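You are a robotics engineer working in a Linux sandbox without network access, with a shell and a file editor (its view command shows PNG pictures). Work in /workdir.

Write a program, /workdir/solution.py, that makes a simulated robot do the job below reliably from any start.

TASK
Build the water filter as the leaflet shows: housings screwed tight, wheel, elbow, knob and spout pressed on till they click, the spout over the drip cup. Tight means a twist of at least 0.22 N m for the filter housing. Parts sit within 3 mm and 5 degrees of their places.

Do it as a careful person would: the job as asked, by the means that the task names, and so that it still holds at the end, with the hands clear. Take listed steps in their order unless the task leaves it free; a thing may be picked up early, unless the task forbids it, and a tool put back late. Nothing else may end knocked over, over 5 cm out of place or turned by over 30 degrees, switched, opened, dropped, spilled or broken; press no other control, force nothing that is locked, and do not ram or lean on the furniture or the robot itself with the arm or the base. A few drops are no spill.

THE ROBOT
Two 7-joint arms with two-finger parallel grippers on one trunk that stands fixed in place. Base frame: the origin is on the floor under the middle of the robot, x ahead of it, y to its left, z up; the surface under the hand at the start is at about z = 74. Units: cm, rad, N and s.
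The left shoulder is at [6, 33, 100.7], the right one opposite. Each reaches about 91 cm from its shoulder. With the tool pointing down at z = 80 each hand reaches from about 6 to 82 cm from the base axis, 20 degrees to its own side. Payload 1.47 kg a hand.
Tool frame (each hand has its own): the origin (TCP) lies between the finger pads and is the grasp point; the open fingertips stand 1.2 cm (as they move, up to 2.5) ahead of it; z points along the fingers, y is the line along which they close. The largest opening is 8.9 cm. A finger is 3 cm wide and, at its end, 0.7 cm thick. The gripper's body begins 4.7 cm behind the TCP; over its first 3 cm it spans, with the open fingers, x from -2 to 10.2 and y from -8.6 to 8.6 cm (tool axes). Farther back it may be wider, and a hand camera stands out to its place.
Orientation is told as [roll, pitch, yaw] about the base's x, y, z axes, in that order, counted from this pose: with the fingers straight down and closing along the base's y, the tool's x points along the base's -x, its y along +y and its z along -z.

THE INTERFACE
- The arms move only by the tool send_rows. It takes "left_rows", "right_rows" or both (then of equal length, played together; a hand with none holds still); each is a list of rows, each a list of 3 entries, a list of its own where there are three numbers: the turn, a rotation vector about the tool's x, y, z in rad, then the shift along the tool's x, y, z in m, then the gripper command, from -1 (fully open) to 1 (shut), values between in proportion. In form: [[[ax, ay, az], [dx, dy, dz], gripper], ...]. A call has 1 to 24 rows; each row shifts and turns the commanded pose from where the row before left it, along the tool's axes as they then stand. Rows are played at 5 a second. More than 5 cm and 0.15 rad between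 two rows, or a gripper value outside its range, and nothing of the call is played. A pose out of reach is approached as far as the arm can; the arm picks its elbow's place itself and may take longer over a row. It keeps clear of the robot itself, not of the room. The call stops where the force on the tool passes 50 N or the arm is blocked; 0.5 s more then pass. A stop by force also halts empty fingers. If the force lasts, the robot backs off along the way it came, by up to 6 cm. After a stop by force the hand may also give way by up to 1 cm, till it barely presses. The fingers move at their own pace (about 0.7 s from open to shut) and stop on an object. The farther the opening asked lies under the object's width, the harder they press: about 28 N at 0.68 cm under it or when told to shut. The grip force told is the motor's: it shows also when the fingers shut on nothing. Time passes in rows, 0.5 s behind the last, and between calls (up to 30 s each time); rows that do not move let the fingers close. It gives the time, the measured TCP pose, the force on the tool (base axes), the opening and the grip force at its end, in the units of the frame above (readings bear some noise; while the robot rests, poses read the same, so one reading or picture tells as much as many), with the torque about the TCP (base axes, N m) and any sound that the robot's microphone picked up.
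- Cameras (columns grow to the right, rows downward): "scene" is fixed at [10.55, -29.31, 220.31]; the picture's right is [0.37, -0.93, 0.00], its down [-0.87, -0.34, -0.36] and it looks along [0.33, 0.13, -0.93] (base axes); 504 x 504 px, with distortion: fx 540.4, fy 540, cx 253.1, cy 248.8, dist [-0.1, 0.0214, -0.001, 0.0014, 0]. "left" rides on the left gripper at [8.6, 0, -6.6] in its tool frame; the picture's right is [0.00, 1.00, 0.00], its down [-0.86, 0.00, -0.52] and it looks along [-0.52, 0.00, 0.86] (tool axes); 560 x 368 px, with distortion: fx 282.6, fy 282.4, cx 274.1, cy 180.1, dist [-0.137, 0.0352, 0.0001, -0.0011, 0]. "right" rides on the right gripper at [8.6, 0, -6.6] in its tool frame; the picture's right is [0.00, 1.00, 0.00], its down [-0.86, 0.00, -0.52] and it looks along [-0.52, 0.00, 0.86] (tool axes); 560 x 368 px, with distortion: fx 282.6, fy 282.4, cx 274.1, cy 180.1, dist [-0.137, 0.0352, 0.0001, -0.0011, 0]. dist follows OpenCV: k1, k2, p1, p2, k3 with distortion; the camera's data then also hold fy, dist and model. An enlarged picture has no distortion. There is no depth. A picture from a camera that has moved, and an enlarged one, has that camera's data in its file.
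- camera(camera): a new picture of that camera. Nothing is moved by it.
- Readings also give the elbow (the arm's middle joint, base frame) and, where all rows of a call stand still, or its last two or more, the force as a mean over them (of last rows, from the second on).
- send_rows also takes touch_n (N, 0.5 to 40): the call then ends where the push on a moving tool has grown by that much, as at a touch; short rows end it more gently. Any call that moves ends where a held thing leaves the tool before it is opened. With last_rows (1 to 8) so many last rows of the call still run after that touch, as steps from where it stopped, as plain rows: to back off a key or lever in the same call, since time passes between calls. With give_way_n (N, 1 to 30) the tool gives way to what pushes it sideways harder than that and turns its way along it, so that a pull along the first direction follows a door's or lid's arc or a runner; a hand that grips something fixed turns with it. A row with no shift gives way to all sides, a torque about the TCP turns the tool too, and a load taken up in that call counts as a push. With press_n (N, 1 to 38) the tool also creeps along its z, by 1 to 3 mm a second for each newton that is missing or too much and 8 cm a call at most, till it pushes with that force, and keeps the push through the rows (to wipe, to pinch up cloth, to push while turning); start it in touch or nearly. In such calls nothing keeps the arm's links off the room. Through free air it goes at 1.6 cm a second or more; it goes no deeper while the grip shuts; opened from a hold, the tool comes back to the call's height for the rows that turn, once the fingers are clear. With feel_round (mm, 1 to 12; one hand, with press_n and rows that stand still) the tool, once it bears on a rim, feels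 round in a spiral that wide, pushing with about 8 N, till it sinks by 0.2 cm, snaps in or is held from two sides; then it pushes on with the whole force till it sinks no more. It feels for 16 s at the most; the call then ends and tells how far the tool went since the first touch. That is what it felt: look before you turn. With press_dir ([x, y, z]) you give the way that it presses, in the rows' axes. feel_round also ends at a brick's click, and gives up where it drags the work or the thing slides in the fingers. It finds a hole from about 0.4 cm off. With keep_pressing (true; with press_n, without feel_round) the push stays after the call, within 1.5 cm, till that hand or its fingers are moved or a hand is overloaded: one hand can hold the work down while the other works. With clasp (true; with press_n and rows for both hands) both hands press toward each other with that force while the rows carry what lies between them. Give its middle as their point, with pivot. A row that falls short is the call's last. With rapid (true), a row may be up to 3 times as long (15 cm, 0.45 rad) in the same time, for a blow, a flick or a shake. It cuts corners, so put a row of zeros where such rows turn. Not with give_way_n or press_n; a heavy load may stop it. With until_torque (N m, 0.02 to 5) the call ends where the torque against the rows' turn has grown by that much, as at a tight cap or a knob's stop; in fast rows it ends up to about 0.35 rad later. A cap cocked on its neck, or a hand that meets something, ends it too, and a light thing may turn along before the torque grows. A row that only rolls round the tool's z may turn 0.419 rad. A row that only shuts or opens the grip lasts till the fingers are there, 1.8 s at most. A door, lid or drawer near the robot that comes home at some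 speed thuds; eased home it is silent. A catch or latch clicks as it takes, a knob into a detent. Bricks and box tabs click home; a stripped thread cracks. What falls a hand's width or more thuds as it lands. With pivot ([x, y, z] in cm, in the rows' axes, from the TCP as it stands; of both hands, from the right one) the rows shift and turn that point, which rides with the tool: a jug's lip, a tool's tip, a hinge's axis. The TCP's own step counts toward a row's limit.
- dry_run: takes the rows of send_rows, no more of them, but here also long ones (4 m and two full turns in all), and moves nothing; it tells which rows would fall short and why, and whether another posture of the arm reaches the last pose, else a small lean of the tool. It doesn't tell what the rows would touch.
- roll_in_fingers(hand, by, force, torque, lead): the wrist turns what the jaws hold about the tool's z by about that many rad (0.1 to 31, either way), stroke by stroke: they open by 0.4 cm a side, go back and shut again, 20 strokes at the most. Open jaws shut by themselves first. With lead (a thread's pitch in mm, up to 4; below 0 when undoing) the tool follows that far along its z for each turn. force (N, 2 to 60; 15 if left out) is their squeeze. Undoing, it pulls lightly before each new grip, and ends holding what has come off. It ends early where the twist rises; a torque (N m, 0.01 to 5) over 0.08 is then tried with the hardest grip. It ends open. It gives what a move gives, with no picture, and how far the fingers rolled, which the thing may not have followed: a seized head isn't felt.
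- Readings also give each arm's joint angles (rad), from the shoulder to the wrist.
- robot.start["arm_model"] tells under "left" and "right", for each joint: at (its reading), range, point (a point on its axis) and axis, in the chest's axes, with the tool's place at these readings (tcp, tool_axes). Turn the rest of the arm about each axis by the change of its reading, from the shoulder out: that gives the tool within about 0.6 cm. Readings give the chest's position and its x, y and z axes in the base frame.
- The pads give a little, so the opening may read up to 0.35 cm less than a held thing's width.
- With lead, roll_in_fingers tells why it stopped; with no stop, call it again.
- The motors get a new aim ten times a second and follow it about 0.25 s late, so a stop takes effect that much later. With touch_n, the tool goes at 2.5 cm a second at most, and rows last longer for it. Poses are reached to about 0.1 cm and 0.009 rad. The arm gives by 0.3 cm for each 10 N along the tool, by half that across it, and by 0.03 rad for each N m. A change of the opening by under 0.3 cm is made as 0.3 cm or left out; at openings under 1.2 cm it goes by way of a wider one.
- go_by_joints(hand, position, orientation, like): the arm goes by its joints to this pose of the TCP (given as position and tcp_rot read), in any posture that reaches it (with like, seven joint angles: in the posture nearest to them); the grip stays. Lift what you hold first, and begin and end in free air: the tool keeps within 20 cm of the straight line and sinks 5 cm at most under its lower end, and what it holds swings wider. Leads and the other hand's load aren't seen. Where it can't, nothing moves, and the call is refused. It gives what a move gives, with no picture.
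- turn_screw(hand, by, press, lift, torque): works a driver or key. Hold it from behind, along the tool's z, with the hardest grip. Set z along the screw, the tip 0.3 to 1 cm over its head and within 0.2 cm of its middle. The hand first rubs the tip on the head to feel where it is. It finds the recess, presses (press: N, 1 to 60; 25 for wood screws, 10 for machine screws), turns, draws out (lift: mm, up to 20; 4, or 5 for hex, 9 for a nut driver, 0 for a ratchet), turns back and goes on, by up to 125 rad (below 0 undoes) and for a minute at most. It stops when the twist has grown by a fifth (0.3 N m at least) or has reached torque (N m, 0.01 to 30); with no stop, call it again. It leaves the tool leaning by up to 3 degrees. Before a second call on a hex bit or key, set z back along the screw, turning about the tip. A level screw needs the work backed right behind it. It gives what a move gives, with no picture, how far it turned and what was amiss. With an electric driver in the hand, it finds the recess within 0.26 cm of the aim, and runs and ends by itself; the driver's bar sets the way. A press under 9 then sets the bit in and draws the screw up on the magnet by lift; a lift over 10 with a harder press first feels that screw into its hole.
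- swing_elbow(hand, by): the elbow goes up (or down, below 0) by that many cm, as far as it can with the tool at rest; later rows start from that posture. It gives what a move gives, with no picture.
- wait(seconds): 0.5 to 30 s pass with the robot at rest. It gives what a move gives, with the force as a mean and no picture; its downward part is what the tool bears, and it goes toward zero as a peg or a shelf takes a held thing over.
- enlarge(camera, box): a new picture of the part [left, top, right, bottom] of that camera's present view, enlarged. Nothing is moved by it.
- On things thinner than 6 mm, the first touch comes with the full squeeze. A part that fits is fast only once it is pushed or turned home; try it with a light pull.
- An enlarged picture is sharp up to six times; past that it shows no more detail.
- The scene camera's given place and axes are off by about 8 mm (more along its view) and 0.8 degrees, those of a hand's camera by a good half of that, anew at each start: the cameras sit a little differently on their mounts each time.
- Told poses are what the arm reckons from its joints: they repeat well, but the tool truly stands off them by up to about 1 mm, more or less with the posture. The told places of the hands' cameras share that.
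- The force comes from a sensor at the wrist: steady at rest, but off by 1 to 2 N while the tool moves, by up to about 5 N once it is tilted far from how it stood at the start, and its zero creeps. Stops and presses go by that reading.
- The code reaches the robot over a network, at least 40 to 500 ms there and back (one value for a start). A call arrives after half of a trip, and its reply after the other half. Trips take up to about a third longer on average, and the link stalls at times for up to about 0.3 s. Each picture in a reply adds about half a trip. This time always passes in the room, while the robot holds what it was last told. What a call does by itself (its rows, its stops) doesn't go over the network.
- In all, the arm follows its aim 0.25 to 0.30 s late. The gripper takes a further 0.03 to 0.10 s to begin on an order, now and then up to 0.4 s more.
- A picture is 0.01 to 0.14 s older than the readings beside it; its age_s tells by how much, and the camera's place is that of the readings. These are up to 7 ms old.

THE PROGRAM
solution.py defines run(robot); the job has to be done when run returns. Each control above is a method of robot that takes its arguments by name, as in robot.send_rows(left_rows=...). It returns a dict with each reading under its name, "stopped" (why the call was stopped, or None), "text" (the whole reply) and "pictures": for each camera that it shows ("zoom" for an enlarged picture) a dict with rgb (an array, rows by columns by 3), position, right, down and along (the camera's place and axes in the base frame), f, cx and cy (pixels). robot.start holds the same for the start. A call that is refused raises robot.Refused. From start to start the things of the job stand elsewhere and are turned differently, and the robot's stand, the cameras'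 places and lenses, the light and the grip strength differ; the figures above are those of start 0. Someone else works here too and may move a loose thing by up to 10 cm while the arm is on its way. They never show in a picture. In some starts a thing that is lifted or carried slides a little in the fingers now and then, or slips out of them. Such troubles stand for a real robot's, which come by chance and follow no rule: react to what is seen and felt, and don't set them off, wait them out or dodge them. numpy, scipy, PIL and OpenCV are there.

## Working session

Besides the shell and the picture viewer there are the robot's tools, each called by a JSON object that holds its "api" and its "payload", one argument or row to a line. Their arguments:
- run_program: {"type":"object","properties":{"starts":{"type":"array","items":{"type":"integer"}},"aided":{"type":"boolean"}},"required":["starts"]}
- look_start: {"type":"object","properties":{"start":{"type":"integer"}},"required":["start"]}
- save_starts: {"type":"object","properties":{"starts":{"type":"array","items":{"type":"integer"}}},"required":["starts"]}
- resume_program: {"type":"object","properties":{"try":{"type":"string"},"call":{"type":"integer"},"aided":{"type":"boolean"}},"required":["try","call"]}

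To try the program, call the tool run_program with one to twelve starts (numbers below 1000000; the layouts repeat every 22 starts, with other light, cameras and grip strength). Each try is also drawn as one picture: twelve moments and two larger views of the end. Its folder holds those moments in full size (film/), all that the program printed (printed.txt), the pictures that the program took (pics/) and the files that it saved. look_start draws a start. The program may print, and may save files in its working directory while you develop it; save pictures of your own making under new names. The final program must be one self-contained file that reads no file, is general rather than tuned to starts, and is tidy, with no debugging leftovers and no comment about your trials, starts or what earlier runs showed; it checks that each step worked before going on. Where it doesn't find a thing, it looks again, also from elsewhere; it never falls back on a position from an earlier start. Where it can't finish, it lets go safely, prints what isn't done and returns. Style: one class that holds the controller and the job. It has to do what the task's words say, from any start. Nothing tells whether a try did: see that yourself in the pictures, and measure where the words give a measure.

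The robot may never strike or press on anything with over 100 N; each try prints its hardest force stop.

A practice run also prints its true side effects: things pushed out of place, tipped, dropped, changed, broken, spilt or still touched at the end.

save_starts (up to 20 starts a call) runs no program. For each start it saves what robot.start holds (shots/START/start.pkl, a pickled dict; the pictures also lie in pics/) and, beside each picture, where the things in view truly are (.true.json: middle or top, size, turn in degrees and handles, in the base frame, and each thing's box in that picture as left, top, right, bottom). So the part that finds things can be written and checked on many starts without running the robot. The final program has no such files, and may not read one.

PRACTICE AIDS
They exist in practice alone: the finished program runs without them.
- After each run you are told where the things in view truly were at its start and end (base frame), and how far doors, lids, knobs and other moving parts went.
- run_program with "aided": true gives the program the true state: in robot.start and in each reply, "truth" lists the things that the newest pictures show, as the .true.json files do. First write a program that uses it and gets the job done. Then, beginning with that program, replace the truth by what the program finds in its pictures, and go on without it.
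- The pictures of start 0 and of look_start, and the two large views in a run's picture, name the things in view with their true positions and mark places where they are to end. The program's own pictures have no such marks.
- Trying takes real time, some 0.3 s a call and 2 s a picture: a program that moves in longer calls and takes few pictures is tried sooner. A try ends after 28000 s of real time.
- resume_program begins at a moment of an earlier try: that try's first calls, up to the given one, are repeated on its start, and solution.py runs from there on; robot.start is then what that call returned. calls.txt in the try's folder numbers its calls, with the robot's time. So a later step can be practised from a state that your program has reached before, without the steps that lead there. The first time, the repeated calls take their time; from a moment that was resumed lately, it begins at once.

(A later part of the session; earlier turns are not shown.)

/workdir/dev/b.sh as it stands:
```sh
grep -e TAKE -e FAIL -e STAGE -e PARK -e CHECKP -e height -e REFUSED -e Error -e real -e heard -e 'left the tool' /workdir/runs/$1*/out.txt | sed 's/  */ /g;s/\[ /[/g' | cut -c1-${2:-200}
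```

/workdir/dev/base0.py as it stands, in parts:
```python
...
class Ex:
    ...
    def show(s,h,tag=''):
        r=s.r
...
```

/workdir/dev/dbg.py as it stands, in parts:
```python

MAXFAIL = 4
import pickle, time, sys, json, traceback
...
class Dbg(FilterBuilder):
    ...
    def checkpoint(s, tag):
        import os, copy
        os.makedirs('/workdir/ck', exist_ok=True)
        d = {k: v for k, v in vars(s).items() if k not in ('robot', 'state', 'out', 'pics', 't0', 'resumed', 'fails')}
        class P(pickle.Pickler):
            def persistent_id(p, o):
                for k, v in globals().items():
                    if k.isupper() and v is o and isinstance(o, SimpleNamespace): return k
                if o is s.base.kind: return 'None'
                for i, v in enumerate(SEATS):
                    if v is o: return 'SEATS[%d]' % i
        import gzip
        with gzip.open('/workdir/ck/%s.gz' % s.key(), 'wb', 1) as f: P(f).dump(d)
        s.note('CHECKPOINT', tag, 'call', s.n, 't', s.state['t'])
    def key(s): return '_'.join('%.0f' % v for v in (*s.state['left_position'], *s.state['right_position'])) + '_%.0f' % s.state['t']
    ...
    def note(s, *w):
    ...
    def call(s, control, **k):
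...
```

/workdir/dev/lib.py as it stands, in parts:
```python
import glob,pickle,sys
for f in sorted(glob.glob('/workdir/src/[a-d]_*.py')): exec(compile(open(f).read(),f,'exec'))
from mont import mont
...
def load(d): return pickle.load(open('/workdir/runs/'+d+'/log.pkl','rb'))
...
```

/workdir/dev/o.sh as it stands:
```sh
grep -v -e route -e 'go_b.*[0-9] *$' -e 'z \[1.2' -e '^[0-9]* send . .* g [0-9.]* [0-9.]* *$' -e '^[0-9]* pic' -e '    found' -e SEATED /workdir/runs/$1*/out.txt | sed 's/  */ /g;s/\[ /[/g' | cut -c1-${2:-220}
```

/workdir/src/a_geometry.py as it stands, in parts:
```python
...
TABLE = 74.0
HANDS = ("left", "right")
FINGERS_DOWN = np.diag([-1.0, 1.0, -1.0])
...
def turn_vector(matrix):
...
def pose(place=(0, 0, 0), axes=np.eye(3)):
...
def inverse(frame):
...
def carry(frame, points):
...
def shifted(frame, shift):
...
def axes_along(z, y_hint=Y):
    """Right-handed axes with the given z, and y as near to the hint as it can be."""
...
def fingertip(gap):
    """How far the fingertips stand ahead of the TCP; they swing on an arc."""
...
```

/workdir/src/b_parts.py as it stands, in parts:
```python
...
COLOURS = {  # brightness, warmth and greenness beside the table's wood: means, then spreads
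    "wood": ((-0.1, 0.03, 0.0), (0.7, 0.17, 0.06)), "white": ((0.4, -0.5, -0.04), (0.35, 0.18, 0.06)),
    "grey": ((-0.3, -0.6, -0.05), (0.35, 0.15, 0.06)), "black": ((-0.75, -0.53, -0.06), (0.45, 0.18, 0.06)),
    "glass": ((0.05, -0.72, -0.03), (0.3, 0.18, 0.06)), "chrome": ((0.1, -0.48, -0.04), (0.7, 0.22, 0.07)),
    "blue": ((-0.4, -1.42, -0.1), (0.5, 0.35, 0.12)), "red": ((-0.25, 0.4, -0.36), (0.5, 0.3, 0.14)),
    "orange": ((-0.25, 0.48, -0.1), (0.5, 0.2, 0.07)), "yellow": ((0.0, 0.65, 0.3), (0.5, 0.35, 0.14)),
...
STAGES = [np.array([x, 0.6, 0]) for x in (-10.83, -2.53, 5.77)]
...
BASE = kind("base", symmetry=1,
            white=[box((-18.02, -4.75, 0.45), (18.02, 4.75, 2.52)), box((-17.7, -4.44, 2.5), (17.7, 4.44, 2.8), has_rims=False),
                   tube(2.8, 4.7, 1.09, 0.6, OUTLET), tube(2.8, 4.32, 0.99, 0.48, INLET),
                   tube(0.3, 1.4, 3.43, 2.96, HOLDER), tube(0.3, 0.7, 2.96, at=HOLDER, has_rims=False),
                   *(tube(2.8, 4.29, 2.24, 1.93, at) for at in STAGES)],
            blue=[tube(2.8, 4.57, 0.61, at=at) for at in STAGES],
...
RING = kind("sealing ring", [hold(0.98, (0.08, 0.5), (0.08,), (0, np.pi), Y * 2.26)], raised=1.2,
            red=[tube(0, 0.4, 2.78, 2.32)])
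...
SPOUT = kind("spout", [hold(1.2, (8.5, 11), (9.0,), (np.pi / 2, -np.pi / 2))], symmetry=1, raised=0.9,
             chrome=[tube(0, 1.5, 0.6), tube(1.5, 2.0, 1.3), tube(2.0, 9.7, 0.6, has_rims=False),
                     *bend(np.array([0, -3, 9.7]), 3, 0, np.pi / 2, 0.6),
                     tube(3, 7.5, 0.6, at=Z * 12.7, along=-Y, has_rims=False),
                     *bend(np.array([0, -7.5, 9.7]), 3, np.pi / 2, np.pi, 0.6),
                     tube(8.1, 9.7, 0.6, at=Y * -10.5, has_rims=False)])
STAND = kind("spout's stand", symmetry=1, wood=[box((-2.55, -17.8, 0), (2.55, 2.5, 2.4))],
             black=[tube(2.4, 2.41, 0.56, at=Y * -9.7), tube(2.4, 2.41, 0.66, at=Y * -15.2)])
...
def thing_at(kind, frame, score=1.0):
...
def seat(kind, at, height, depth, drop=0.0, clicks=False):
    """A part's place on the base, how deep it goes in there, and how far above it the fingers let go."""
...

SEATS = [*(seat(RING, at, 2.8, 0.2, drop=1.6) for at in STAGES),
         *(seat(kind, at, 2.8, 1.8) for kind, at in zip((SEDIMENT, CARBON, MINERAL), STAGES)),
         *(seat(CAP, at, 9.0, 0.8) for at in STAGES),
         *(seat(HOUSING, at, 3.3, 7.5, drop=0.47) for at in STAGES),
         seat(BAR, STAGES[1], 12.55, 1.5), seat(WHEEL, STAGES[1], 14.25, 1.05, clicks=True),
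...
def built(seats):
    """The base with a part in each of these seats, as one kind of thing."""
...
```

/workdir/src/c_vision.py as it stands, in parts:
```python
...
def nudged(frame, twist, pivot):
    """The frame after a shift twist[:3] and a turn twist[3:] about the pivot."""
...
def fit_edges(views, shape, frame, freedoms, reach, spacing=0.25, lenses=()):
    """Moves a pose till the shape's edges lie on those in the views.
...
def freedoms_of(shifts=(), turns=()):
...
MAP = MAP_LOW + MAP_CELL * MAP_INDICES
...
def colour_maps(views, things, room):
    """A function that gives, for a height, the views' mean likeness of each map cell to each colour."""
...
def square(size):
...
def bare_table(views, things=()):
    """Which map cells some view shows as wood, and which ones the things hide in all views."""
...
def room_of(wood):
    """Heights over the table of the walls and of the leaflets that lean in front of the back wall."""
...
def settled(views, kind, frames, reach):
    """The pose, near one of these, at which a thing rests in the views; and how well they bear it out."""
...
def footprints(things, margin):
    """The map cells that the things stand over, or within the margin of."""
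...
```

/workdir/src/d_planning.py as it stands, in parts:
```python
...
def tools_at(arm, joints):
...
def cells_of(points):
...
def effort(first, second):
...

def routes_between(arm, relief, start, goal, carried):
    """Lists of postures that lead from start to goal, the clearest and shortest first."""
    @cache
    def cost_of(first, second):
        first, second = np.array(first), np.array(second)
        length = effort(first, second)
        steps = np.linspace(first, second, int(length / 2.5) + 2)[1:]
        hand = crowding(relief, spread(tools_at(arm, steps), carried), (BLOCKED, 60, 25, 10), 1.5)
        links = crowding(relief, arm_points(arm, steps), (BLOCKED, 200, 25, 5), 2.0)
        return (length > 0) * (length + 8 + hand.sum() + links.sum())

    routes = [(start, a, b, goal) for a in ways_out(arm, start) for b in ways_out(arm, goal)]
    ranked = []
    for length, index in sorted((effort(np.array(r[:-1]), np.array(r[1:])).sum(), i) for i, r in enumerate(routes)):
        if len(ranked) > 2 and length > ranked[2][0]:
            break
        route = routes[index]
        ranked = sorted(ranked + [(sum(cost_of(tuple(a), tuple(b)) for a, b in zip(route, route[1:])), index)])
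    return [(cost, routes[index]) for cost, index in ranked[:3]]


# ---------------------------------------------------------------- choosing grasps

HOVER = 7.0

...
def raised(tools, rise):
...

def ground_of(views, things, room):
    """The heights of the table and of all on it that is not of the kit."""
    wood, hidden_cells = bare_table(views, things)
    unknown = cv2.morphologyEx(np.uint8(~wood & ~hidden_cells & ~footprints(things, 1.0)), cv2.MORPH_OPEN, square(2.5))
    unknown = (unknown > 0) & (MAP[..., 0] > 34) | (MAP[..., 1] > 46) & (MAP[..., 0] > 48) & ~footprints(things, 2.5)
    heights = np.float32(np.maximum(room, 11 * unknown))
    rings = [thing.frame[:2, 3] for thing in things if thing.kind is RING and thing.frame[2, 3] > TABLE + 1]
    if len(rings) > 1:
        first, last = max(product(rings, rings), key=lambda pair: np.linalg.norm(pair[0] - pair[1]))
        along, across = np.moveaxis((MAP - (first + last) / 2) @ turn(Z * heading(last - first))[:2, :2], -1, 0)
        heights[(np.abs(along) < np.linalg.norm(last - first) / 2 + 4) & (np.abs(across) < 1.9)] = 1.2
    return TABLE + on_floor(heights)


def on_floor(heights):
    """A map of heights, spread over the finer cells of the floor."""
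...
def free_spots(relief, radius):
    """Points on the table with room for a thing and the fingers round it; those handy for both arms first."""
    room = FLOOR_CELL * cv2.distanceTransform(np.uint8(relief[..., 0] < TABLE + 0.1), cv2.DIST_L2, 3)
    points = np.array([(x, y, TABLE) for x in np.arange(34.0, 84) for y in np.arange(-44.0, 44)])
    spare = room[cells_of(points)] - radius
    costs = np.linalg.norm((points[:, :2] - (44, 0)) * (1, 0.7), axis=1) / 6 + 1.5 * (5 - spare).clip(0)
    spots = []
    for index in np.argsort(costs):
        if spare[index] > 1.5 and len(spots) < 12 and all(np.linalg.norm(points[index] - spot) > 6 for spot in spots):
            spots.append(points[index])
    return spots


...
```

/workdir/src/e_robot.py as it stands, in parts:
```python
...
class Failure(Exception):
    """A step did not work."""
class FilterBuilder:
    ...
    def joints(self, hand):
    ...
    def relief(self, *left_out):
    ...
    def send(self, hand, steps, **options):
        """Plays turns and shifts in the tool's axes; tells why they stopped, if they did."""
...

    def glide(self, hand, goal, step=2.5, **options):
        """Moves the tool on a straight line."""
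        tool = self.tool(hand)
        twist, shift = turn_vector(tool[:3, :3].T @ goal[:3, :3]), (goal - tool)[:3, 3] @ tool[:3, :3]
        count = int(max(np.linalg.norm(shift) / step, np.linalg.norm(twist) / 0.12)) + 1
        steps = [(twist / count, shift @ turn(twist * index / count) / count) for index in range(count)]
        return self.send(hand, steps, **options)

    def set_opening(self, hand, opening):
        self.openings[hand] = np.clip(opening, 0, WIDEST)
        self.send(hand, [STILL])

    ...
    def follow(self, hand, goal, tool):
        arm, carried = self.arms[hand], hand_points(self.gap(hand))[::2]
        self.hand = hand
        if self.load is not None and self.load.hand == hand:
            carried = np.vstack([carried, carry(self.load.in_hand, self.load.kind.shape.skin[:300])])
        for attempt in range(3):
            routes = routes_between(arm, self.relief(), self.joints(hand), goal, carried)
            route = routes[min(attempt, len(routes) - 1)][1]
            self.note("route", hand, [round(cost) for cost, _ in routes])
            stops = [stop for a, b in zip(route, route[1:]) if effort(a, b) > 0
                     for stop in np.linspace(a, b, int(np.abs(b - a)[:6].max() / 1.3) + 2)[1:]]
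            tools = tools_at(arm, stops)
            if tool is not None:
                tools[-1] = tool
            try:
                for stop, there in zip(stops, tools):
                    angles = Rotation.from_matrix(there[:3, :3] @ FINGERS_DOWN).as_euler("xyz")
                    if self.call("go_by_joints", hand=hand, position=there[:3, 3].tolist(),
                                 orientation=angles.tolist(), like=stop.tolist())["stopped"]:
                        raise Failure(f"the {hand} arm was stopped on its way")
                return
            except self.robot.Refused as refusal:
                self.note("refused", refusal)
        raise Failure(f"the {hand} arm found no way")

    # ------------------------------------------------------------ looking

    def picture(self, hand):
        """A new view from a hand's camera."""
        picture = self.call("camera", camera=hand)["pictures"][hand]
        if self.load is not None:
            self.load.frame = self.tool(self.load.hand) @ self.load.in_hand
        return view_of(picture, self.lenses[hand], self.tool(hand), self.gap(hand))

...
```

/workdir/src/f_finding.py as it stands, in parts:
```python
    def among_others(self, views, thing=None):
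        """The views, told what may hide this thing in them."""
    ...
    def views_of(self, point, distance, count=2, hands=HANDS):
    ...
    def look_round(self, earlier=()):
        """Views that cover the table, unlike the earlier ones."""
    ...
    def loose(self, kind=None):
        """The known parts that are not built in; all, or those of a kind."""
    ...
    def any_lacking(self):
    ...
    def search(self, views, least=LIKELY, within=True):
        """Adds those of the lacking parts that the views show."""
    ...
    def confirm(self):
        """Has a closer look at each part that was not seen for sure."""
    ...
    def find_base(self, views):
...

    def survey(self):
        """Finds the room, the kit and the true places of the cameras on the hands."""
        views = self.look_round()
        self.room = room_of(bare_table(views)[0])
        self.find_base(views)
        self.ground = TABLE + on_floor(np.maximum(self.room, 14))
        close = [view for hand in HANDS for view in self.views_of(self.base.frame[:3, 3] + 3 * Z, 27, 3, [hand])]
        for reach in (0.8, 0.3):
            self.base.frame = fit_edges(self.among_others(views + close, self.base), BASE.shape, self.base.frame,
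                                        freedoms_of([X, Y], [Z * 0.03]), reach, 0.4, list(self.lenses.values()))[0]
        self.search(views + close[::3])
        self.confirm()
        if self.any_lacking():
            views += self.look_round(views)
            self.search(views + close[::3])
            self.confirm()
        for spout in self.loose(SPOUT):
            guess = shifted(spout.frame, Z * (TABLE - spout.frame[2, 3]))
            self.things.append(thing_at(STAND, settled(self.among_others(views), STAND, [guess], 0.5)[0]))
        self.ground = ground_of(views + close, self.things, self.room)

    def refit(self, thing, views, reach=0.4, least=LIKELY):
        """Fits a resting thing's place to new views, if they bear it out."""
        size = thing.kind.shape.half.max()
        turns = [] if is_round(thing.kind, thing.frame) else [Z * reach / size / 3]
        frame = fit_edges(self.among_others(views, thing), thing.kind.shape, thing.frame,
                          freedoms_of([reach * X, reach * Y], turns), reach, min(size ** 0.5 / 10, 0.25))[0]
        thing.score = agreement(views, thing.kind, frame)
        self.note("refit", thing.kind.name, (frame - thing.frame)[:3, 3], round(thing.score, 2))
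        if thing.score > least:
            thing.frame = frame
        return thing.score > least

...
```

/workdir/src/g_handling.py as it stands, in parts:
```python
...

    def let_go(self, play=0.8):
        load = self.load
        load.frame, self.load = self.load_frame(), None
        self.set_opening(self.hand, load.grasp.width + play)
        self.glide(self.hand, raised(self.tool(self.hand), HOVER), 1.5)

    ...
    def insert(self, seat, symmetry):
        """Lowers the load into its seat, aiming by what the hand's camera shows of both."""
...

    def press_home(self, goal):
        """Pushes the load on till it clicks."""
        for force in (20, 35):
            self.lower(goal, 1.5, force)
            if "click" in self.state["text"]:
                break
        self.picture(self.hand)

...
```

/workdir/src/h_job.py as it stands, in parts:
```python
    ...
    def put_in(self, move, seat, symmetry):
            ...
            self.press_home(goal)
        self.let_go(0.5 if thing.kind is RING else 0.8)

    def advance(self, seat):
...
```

```bash
cd /workdir; python - <<'E'
def sub(p,a,b,n=1):
    p='/workdir/src/'+p;s=open(p).read();assert s.count(a)>=1,(p,a);open(p,'w').write(s.replace(a,b))
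def cut(p,a,b,new):
    p='/workdir/src/'+p;s=open(p).read();i=s.index(a);j=s.index(b,i) if b else len(s);open(p,'w').write(s[:i]+new+s[j:])
open('/workdir/dev/ed.py','w').write('''def sub(p,a,b):
    p='/workdir/src/'+p;s=open(p).read();assert s.count(a)>=1,(p,a);open(p,'w').write(s.replace(a,b))
def cut(p,a,b,new):
    p='/workdir/src/'+p;s=open(p).read();i=s.index(a);j=s.index(b,i) if b else len(s);open(p,'w').write(s[:i]+new+s[j:])
''')
cut('d_planning.py','def ground_of','    rings = [','''def next_kit(views, things, room):
    """The heights of the kit to the left, whose board of green pegs also holds tall chrome posts that hardly show."""
    green = cv2.blur(colour_maps(views, things, room)(6)[list(COLOURS).index("green")], (2, 2))
    pegs = MAP[(green > 70) & (MAP[..., 1] > 30) & (MAP[..., 0] < 66)]
    if not len(pegs):
        return 11 * (MAP > (48, 46)).all(-1)
    x, y = np.moveaxis(MAP - (np.median(pegs[:, 0]), pegs[:, 1].min()), -1, 0)
    posts = (np.abs(x - 4.5) < 2) & (y > -4) | (x > -8) & (y > 6)
    return np.where(posts, 16.5, 11 * ((x > -3) & (y > -4.5)))


def ground_of(views, things, room):
    """The heights of the table and of all on it that is not of the kit."""
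    wood, hidden_cells = bare_table(views, things)
    unknown = cv2.morphologyEx(np.uint8(~wood & ~hidden_cells & ~footprints(things, 1.0)), cv2.MORPH_OPEN, square(2.5))
    heights = np.float32(np.max([room, 11 * unknown * (MAP[..., 0] > 34), next_kit(views, things, room)], 0))
    heights[footprints(things, 0.8)] = 0
''')
sub('d_planning.py','spare = room[cells_of(points)] - radius','spare = np.minimum(room[cells_of(points)], points[:, 0] - 30) - radius')
cut('e_robot.py','    def glide','    def set_opening','''    def pass_through(self, hand, tools, **options):
        """Moves the tool through a close row of poses, the first of which it has."""
        steps = [inverse(first) @ second for first, second in zip(tools, tools[1:])]
        return self.send(hand, [(turn_vector(step[:3, :3]), step[:3, 3]) for step in steps], **options)

    def glide(self, hand, goal, step=2.5, **options):
        """Moves the tool on a straight line."""
        tool = self.tool(hand)
        twist, shift = turn_vector(goal[:3, :3] @ tool[:3, :3].T), (goal - tool)[:3, 3]
        shares = np.linspace(0, 1, int(max(np.linalg.norm(shift) / step, np.linalg.norm(twist) / 0.12)) + 2)
        return self.pass_through(hand, [nudged(tool, share * np.r_[shift, twist], tool[:3, 3]) for share in shares], **options)

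''')
cut('e_robot.py','        for attempt in range(3):','    # ------------------------------------------------------------ looking','''        cost, route = best_route(arm, self.relief(), self.joints(hand), goal, carried)
        self.note("route" if cost < 400 else "ROUTE", hand, round(cost))
        stops = [stop for a, b in zip(route, route[1:]) if effort(a, b) > 0
                 for stop in np.linspace(a, b, int(np.abs(b - a)[:6].max() / 1.3) + 2)[1:]]
        for stop in stops:
            self.go_to(hand, stop, tool if tool is not None and stop is stops[-1] else tools_at(arm, stop)[0])

    def go_to(self, hand, joints, tool):
        """Takes the arm straight to a posture: by its joints, or by rows where that is refused."""
        angles = Rotation.from_matrix(tool[:3, :3] @ FINGERS_DOWN).as_euler("xyz")
        try:
            self.call("go_by_joints", hand=hand, position=tool[:3, 3].tolist(), orientation=angles.tolist(), like=joints.tolist())
        except self.robot.Refused:
            start = self.joints(hand)
            self.note("by rows", start, joints, tool[:3, 3], angles)
            postures = np.linspace(start, joints, int(max(np.abs(joints - start).sum() / 0.12, effort(start, joints) / 1.5)) + 2)
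            self.pass_through(hand, [self.tool(hand), *tools_at(self.arms[hand], postures[1:])])
            self.note("by rows", self.joints(hand))
        if self.state["stopped"] or np.linalg.norm((self.tool(hand) - tool)[:3, 3]) > 2:
            raise Failure(f"the {hand} arm was stopped on its way")

''')
sub('d_planning.py','''def routes_between(arm, relief, start, goal, carried):
    """Lists of postures that lead from start to goal, the clearest and shortest first."""''','''def best_route(arm, relief, start, goal, carried):
    """The clearest and shortest list of postures from start to goal, after its cost."""''')
cut('d_planning.py','    ranked = []\n','\n\n# ---------------------------------------------------------------- choosing','''    best = np.inf, None
    for length, index in sorted((effort(np.array(r[:-1]), np.array(r[1:])).sum(), i) for i, r in enumerate(routes)):
        if length > best[0]:
            break
        route = routes[index]
        cost = sum(cost_of(tuple(a), tuple(b)) for a, b in zip(route, route[1:]))
        if cost < best[0]:
            best = cost, route
    return best
''')
cut('f_finding.py','    def survey','    def refit','''    def calibrate(self, views, distance):
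        """Adds two views of the base for each hand, and fits the base and the cameras' places on the hands to all."""
        middle = carry(self.base.frame, STAGES[1] + 4 * Z)
        for hand in sorted(HANDS, key=lambda hand: hand != self.hand):
            views += self.views_of(middle, distance, 2, [hand])
        for reach in (0.8, 0.3, 0.15):
            self.base.frame = fit_edges(self.among_others(views, self.base), BASE.shape, self.base.frame,
                                        freedoms_of([X, Y], [Z * 0.03]), reach, 0.4, list(self.lenses.values()))[0]
        self.note("lenses", *[lens.error * [1, 1, 1, 20, 20, 20] for lens in self.lenses.values()])

    def survey(self):
        """Finds the room, the kit and the true places of the cameras on the hands."""
        views = self.look_round()
        self.room = room_of(bare_table(views)[0])
        self.find_base(views)
        self.ground = TABLE + on_floor(np.maximum(self.room, 14))
        self.calibrate(views, 27)
        self.search(views)
        self.ground = ground_of(views, self.things, self.room)
        self.calibrate(views, 17)
        self.confirm()
        if self.any_lacking():
            views += self.look_round(views)
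            self.search(views)
            self.confirm()
        for spout in self.loose(SPOUT):
            guess = shifted(spout.frame, Z * (TABLE - spout.frame[2, 3]))
            self.things.append(thing_at(STAND, settled(self.among_others(views), STAND, [guess], 0.5)[0]))
        self.ground = ground_of(views, self.things, self.room)

''')
sub('g_handling.py','    def press_home(','''    def press_ring_down(self, seat):
        """Pushes a ring down round its collar, with a fingertip on either side."""
        ring, across = self.base.frame @ seat.frame, self.tool(self.hand)[:3, 1] * (1, 1, 0)
        tool = pose(ring[:3, 3] + Z * (0.5 + fingertip(4.9)), axes_along(-Z, across))
        self.set_opening(self.hand, 4.9)
        self.glide(self.hand, shifted(tool, 3 * Z), touch_n=6)
        self.glide(self.hand, shifted(tool, -0.4 * Z), 0.3, touch_n=4)
        height = (self.tool(self.hand) - tool)[2, 3]
        self.note("height of ring", height)
        self.glide(self.hand, shifted(tool, HOVER * Z))
        if abs(height) > 0.3:
            raise Failure("the sealing ring does not lie flat round its collar")

    def press_home(''')
sub('g_handling.py','def let_go(self, play=0.8):','def let_go(self, play=0.8, rise=HOVER):')
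sub('g_handling.py','raised(self.tool(self.hand), HOVER), 1.5)','raised(self.tool(self.hand), rise), 1.5)')
sub('h_job.py','''        self.let_go(0.5 if thing.kind is RING else 0.8)
''','''        if thing.kind is RING:
            self.let_go(0.5, 2.0)
            self.press_ring_down(seat)
        else:
            self.let_go()
''')
sub('b_parts.py','0.2, drop=1.6)','0.2, drop=1.65)')
sub('b_parts.py','7.5, drop=0.47)','7.5, drop=0.6)')
E
sed -i 's/MAXFAIL = 4/MAXFAIL = 3/' dev/dbg.py; rm ck/*; sh mk.sh dev/x0.py
```

```text
(no output)
```

{"api": "run_program", "payload": {
  "starts": [23],
  "aided": true
}}

```text
start 23: the program ran to its end; ended at 258 s after 123 calls; force stops 0; side effects: none; picture: runs/026_start23/film.png
truly, at the start (base frame, cm): water filter base middle [61.4, -8.5, 76.4], turned -90.0 degrees; sealing ring middle [56.0, 32.5, 75.4], turned 88.0 degrees; sediment cartridge middle [43.9, 10.4, 77.5], turned 54.0 degrees; cartridge cap middle [46.4, -50.7, 75.1], turned 31.0 degrees; sealing ring middle [55.8, 25.0, 75.4], turned 88.0 degrees; carbon cartridge middle [42.2, -4.8, 77.5], turned 167.0 degrees; cartridge cap middle [38.0, -17.4, 75.1], turned -134.0 degrees; sealing ring middle [55.6, 17.5, 75.4], turned 88.0 degrees; mineral cartridge middle [74.8, 11.0, 77.5], turned -68.0 degrees; cartridge cap middle [46.8, -27.4, 75.1], turned 96.0 degrees; top bar middle [76.3, -4.5, 75.4], turned -89.0 degrees; spout collar middle [74.2, -20.6, 75.0], turned 111.0 degrees; drip cup middle [46.7, -15.2, 75.1], turned -94.0 degrees; drip grid middle [55.9, -42.0, 75.3], turned 74.0 degrees; filter housing middle [46.3, 34.6, 76.7], turned 89.0 degrees; filter housing middle [84.4, 23.4, 76.7], turned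 92.0 degrees
truly, at the end (base frame, cm): water filter base middle [61.4, -8.5, 76.4], turned -90.0 degrees; sealing ring middle [56.0, 32.5, 75.4], turned 88.0 degrees; sediment cartridge middle [43.9, 10.4, 77.5], turned 54.0 degrees; sealing ring middle [55.8, 25.0, 75.4], turned 88.0 degrees; carbon cartridge middle [42.2, -4.8, 77.5], turned 167.0 degrees; cartridge cap middle [38.0, -17.4, 75.1], turned -134.0 degrees; sealing ring middle [55.6, 17.5, 75.4], turned 88.0 degrees; mineral cartridge middle [48.1, 1.7, 77.5], turned -68.0 degrees; cartridge cap middle [46.8, -27.4, 75.1], turned 96.0 degrees; top bar middle [76.3, -4.5, 75.4], turned -89.0 degrees; spout collar middle [39.0, 3.0, 75.0], turned 111.0 degrees; drip cup middle [46.7, -15.2, 75.1], turned -94.0 degrees; filter housing middle [46.3, 34.6, 76.7], turned 89.0 degrees; filter housing middle [84.4, 23.4, 76.7], turned 92.0 degrees; filter housing middle [65.3, 23.9, 76.7], turned 103.0 degrees; month wheel middle [73.9, -31.3, 75.6], turned -59.0 degrees
Trying again: no hand can get at the top bar.
Trying again: no hand can get at the top bar.
Trying again: no hand can get at the top bar.
Trying again: no hand can get at the top bar.
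t call last):
  File "solution.py", line 1746, in run
    try: main(s)
         ~~~~^^^
  File "solution.py", line 1750, in main
    if not s.resumed: return s.build()
                             ~~~~~~~^^
  File "solution.py", line 1660, in build
    self.persist(self.fetch_early)
    ~~~~~~~~~~~~^^^^^^^^^^^^^^^^^^
  File "solution.py", line 1653, in persist
    self.note("FAILURE", failure)
    ~~~~~~~~~^^^^^^^^^^^^^^^^^^^^
  File "solution.py", line 1722, in note
    if s.fails > MAXFAIL: raise SystemError('enough')
                          ^^^^^^^^^^^^^^^^^^^^^^^^^^^
SystemError: enough
```

```bash
cd /workdir; sh dev/b.sh 026 | head -20; grep -e lenses -e found runs/026*/out.txt | cut -c1-150; cat > dev/off.py <<'E'
import sys,os,glob,gzip,pickle
sys.path.insert(0,'/workdir/dev')
from lib import *
for f in ('e_robot','f_finding','g_handling','h_job'): pass
exec(compile(''.join(open(f).read() for f in sorted(glob.glob('/workdir/src/[e-h]_*.py'))),'cls','exec'))
def restore(run,tag=-1):
    d=glob.glob('/workdir/runs/'+run+'*')[-1];ls=[l for l in open(d+'/out.txt') if 'CHECKPOINT' in l]
    l=ls[tag] if isinstance(tag,int) else [l for l in ls if tag in l][-1]
    t=float(l.split(' t ')[1].split()[0]);fs=[f for f in glob.glob('/workdir/ck/*.gz') if abs(float(f[:-3].split('_')[-1])-t)<.51]
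    f=l.split()[-1] if l.split()[-1].endswith('.gz') else max(fs,key=os.path.getmtime)
    class U(pickle.Unpickler):
        def persistent_load(p,k): return eval(k)
    class R: start=pickle.load(open('/workdir/shots/0/start.pkl','rb'))
    s=FilterBuilder(R);vars(s).update(U(gzip.open(f)).load());s.base.kind=built(s.filled);s.note=print
    return s
def show(s,out='/workdir/v/a.png'):
    r=s.relief()[200:540,100:640,0][::-1,::-1]-74
    cv2.imwrite(out,cv2.resize(cv2.applyColorMap(np.uint8(np.sqrt(r.clip(0,25))*51),cv2.COLORMAP_TURBO),None,fx=1.6,fy=1.6,interpolation=0))
E
sed -i "s|s.note('CHECKPOINT', tag, 'call', s.n, 't', s.state\['t'\])|s.note('CHECKPOINT', tag, 'call', s.n, 't', s.state['t'], '/workdir/ck/%s.gz' % s.key())|" dev/dbg.py; sed -i 's/| sed /| sed "s|.workdir.ck.*||" | sed /' dev/b.sh dev/o.sh
cd dev; python -c "
from off import *
s=restore('026');show(s)"
```

```text
 CHECKPOINT SURVEYED call 48 t 104.9
 STAGE mineral cartridge 1.6 [48.07 1.82 74.25]
 TAKE mineral cartridge left cost 0.8 lean 15 w 3.56 [74.74 11.1 74. ]
 height [0.04 -0.05 -0.01]
 STAGE spout collar 3.9 [38.94 3.05 74.25]
 TAKE spout collar right cost 1.7 lean 15 w 3.54 [74.26 -20.59 74. ]
 height [0.05 0.01 -0.03]
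 FAILURE no hand can get at the top bar
 FAILURE no hand can get at the top bar
 FAILURE no hand can get at the top bar
 FAILURE no hand can get at the top bar
 self.note("FAILURE", failure)
 if s.fails > MAXFAIL: raise SystemError('enough')
SystemError: enough
 real 117 s, cpu 22 s, sim 257 s
    lenses [ 0.12  0.04  0.2   0.05 -0.02  0.05] [-0.11 -0.23 -0.01  0.03  0.14 -0.03]
    found top bar (76.3 -4.4 74.0) up 1.0 s 0.76
    found sealing ring (55.6 33.2 74.0) up 1.0 s 0.86 (55.7 25.1 75.2) up 1.0 s 0.85 (55.5 17.6 75.2) up 1.0 s 0.82
    found cartridge cap (46.8 -27.4 74.0) up 1.0 s 0.78 (37.9 -17.4 74.0) up 1.0 s 0.73 (46.3 -50.7 74.0) up 1.0 s 0.72
    found mineral cartridge (74.7 11.1 74.0) up 1.0 s 0.74
    found knob (82.4 -50.6 74.0) up 1.0 s 0.67
    found wheel (73.0 -31.8 75.6) up 0.0 s 0.61
    found filter housing (84.0 28.8 76.8) up 0.0 s 0.72 (64.0 29.3 76.8) up 0.0 s 0.69 (46.2 40.0 76.8) up 0.0 s 0.61
    found drip cup (46.6 -15.1 74.0) up 1.0 s 0.78
    found sediment cartridge (43.9 10.5 74.0) up 1.0 s 0.82
    found carbon cartridge (42.1 -4.8 74.0) up 1.0 s 0.84
    found drip grid (55.9 -42.0 74.0) up 1.0 s 0.83
    found spout collar (74.3 -20.6 74.0) up 1.0 s 0.85
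    found elbow (79.9 -39.3 74.9) up 0.0 s 0.40
    found spout (69.7 -47.4 74.9) up 1.0 s 0.70
    lenses [ 0.14  0.    0.22  0.03 -0.03  0.04] [-0.13 -0.27  0.02  0.02  0.15 -0.03]
    found elbow (79.8 -39.3 74.9) up 0.0 s 0.39
    found sealing ring (55.7 20.6 74.0) up 1.0 s 0.34
    found sealing ring (55.7 25.0 75.2) up 1.0 s 0.83 (56.0 32.3 75.2) up 1.0 s 0.82 (55.5 17.6 75.2) up 1.0 s 0.81
    found elbow (79.8 -39.3 74.9) up 0.0 s 0.43
```

View /workdir/v/a.png

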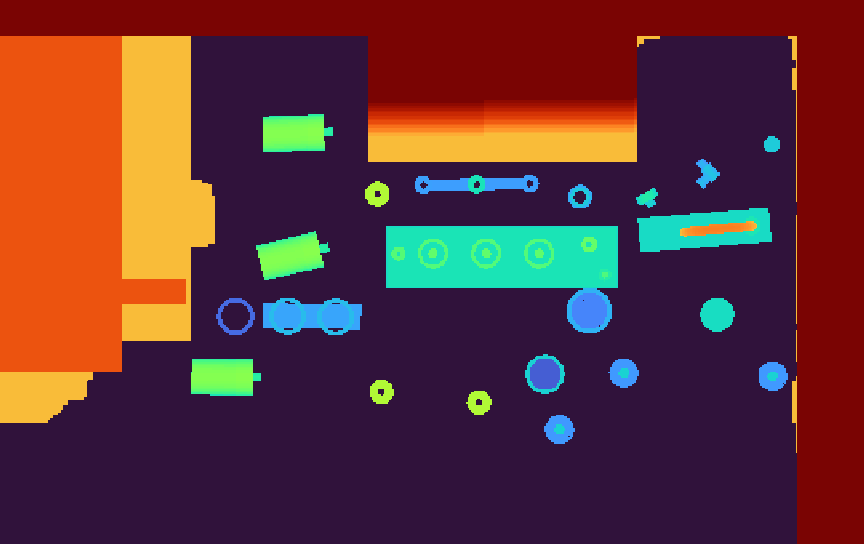

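```bash
cd /workdir; sh dev/o.sh 026 120| sed -n '/FAILURE/,$p' | head -60 | tr '\n' ';'
```

```text
 FAILURE no hand can get at the top bar; refit base [-0.02 0.03 0. ] 0.74; refit top bar [-0.04 0.02 0. ] 0.77; refit sealing ring [-0.07 0.01 0. ] 0.81; refit cartridge cap [0.02 0.01 0. ] 0.75; refit mineral cartridge [-0.05 0.04 0. ] 0.73; refit filter housing [-0.01 -0.07 0. ] 0.5; refit drip cup [-0. 0.01 0. ] 0.83; refit sediment cartridge [-0.04 0.01 0. ] 0.79; refit carbon cartridge [-0.03 0.03 0. ] 0.83; refit spout collar [-0.36 0.19 0. ] 0.84; FAILURE no hand can get at the top bar; refit base [0.01 0.01 0. ] 0.74; refit top bar [0.02 0.01 0. ] 0.76; refit sealing ring [0.16 0.92 0. ] 0.29; refit sealing ring [-0. 0.03 0. ] 0.68; refit sealing ring [0.05 0.02 0. ] 0.74; refit cartridge cap [-0. 0.05 0. ] 0.73; refit mineral cartridge [0.02 -0. 0. ] 0.75; refit wheel [-0.06 0.05 0. ] 0.56; refit filter housing [0.12 -0.08 0. ] 0.46; refit drip cup [-0.01 0.03 0. ] 0.81; refit sediment cartridge [-0.07 0.17 0. ] 0.67; refit carbon cartridge [0.02 0. 0. ] 0.8; refit spout collar [0.03 0.06 0. ] 0.76; FAILURE no hand can get at the top bar; refit top bar [-0.02 0.01 0. ] 0.7; refit sealing ring [0.27 0.59 0. ] 0.11; refit sealing ring [0.02 -0.01 0. ] 0.18; refit sealing ring [0.01 -0.01 0. ] 0.27; refit cartridge cap [-0.02 0.02 0. ] 0.73; refit cartridge cap [-0.03 0.03 0. ] 0.73; refit mineral cartridge [-0.03 0.11 0. ] 0.54; refit wheel [-0.05 -0.09 0. ] 0.63; refit filter housing [0.24 -0.04 0. ] 0.33; refit filter housing [0.07 -0.15 0. ] 0.51; refit drip cup [-0.01 -0.01 0. ] 0.82; refit sediment cartridge [0.08 0. 0. ] 0.7; refit drip grid [-0.06 0.11 0. ] 0.71; refit elbow [-0.03 0.02 0. ] 0.37; refit base [-0.02 -0. 0. ] 0.77; refit top bar [0.01 -0.04 0.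 ] 0.76; refit cartridge cap [0.03 -0.04 0. ] 0.7; refit cartridge cap [0.02 -0.01 0. ] 0.71; refit cartridge cap [0.03 0.01 0. ] 0.71; refit mineral cartridge [0.04 -0.12 0. ] 0.63; refit knob [-0.03 0.05 0. ] 0.78; refit wheel [0.04 0.05 0. ] 0.66; refit filter housing [-0.18 0.07 0. ] 0.7; refit filter housing [-0.02 -0.03 0. ] 0.63; refit filter housing [-0.11 0.3 0. ] 0.68; refit drip cup [0.04 -0.01 0. ] 0.8; refit sediment cartridge [0.04 -0.16 0. ] 0.85; refit carbon cartridge [0.03 -0.04 0. ] 0.83; refit drip grid [0.01 -0.06 0. ] 0.79; refit spout collar [-0.04 -0.03 0. ] 0.85; refit spout [0. -0.06 0. ] 0.62; refit elbow [0.02 -0.06 0. ] 0.39; FAILURE no hand can get at the top bar;Traceback (most recent call last):;
```

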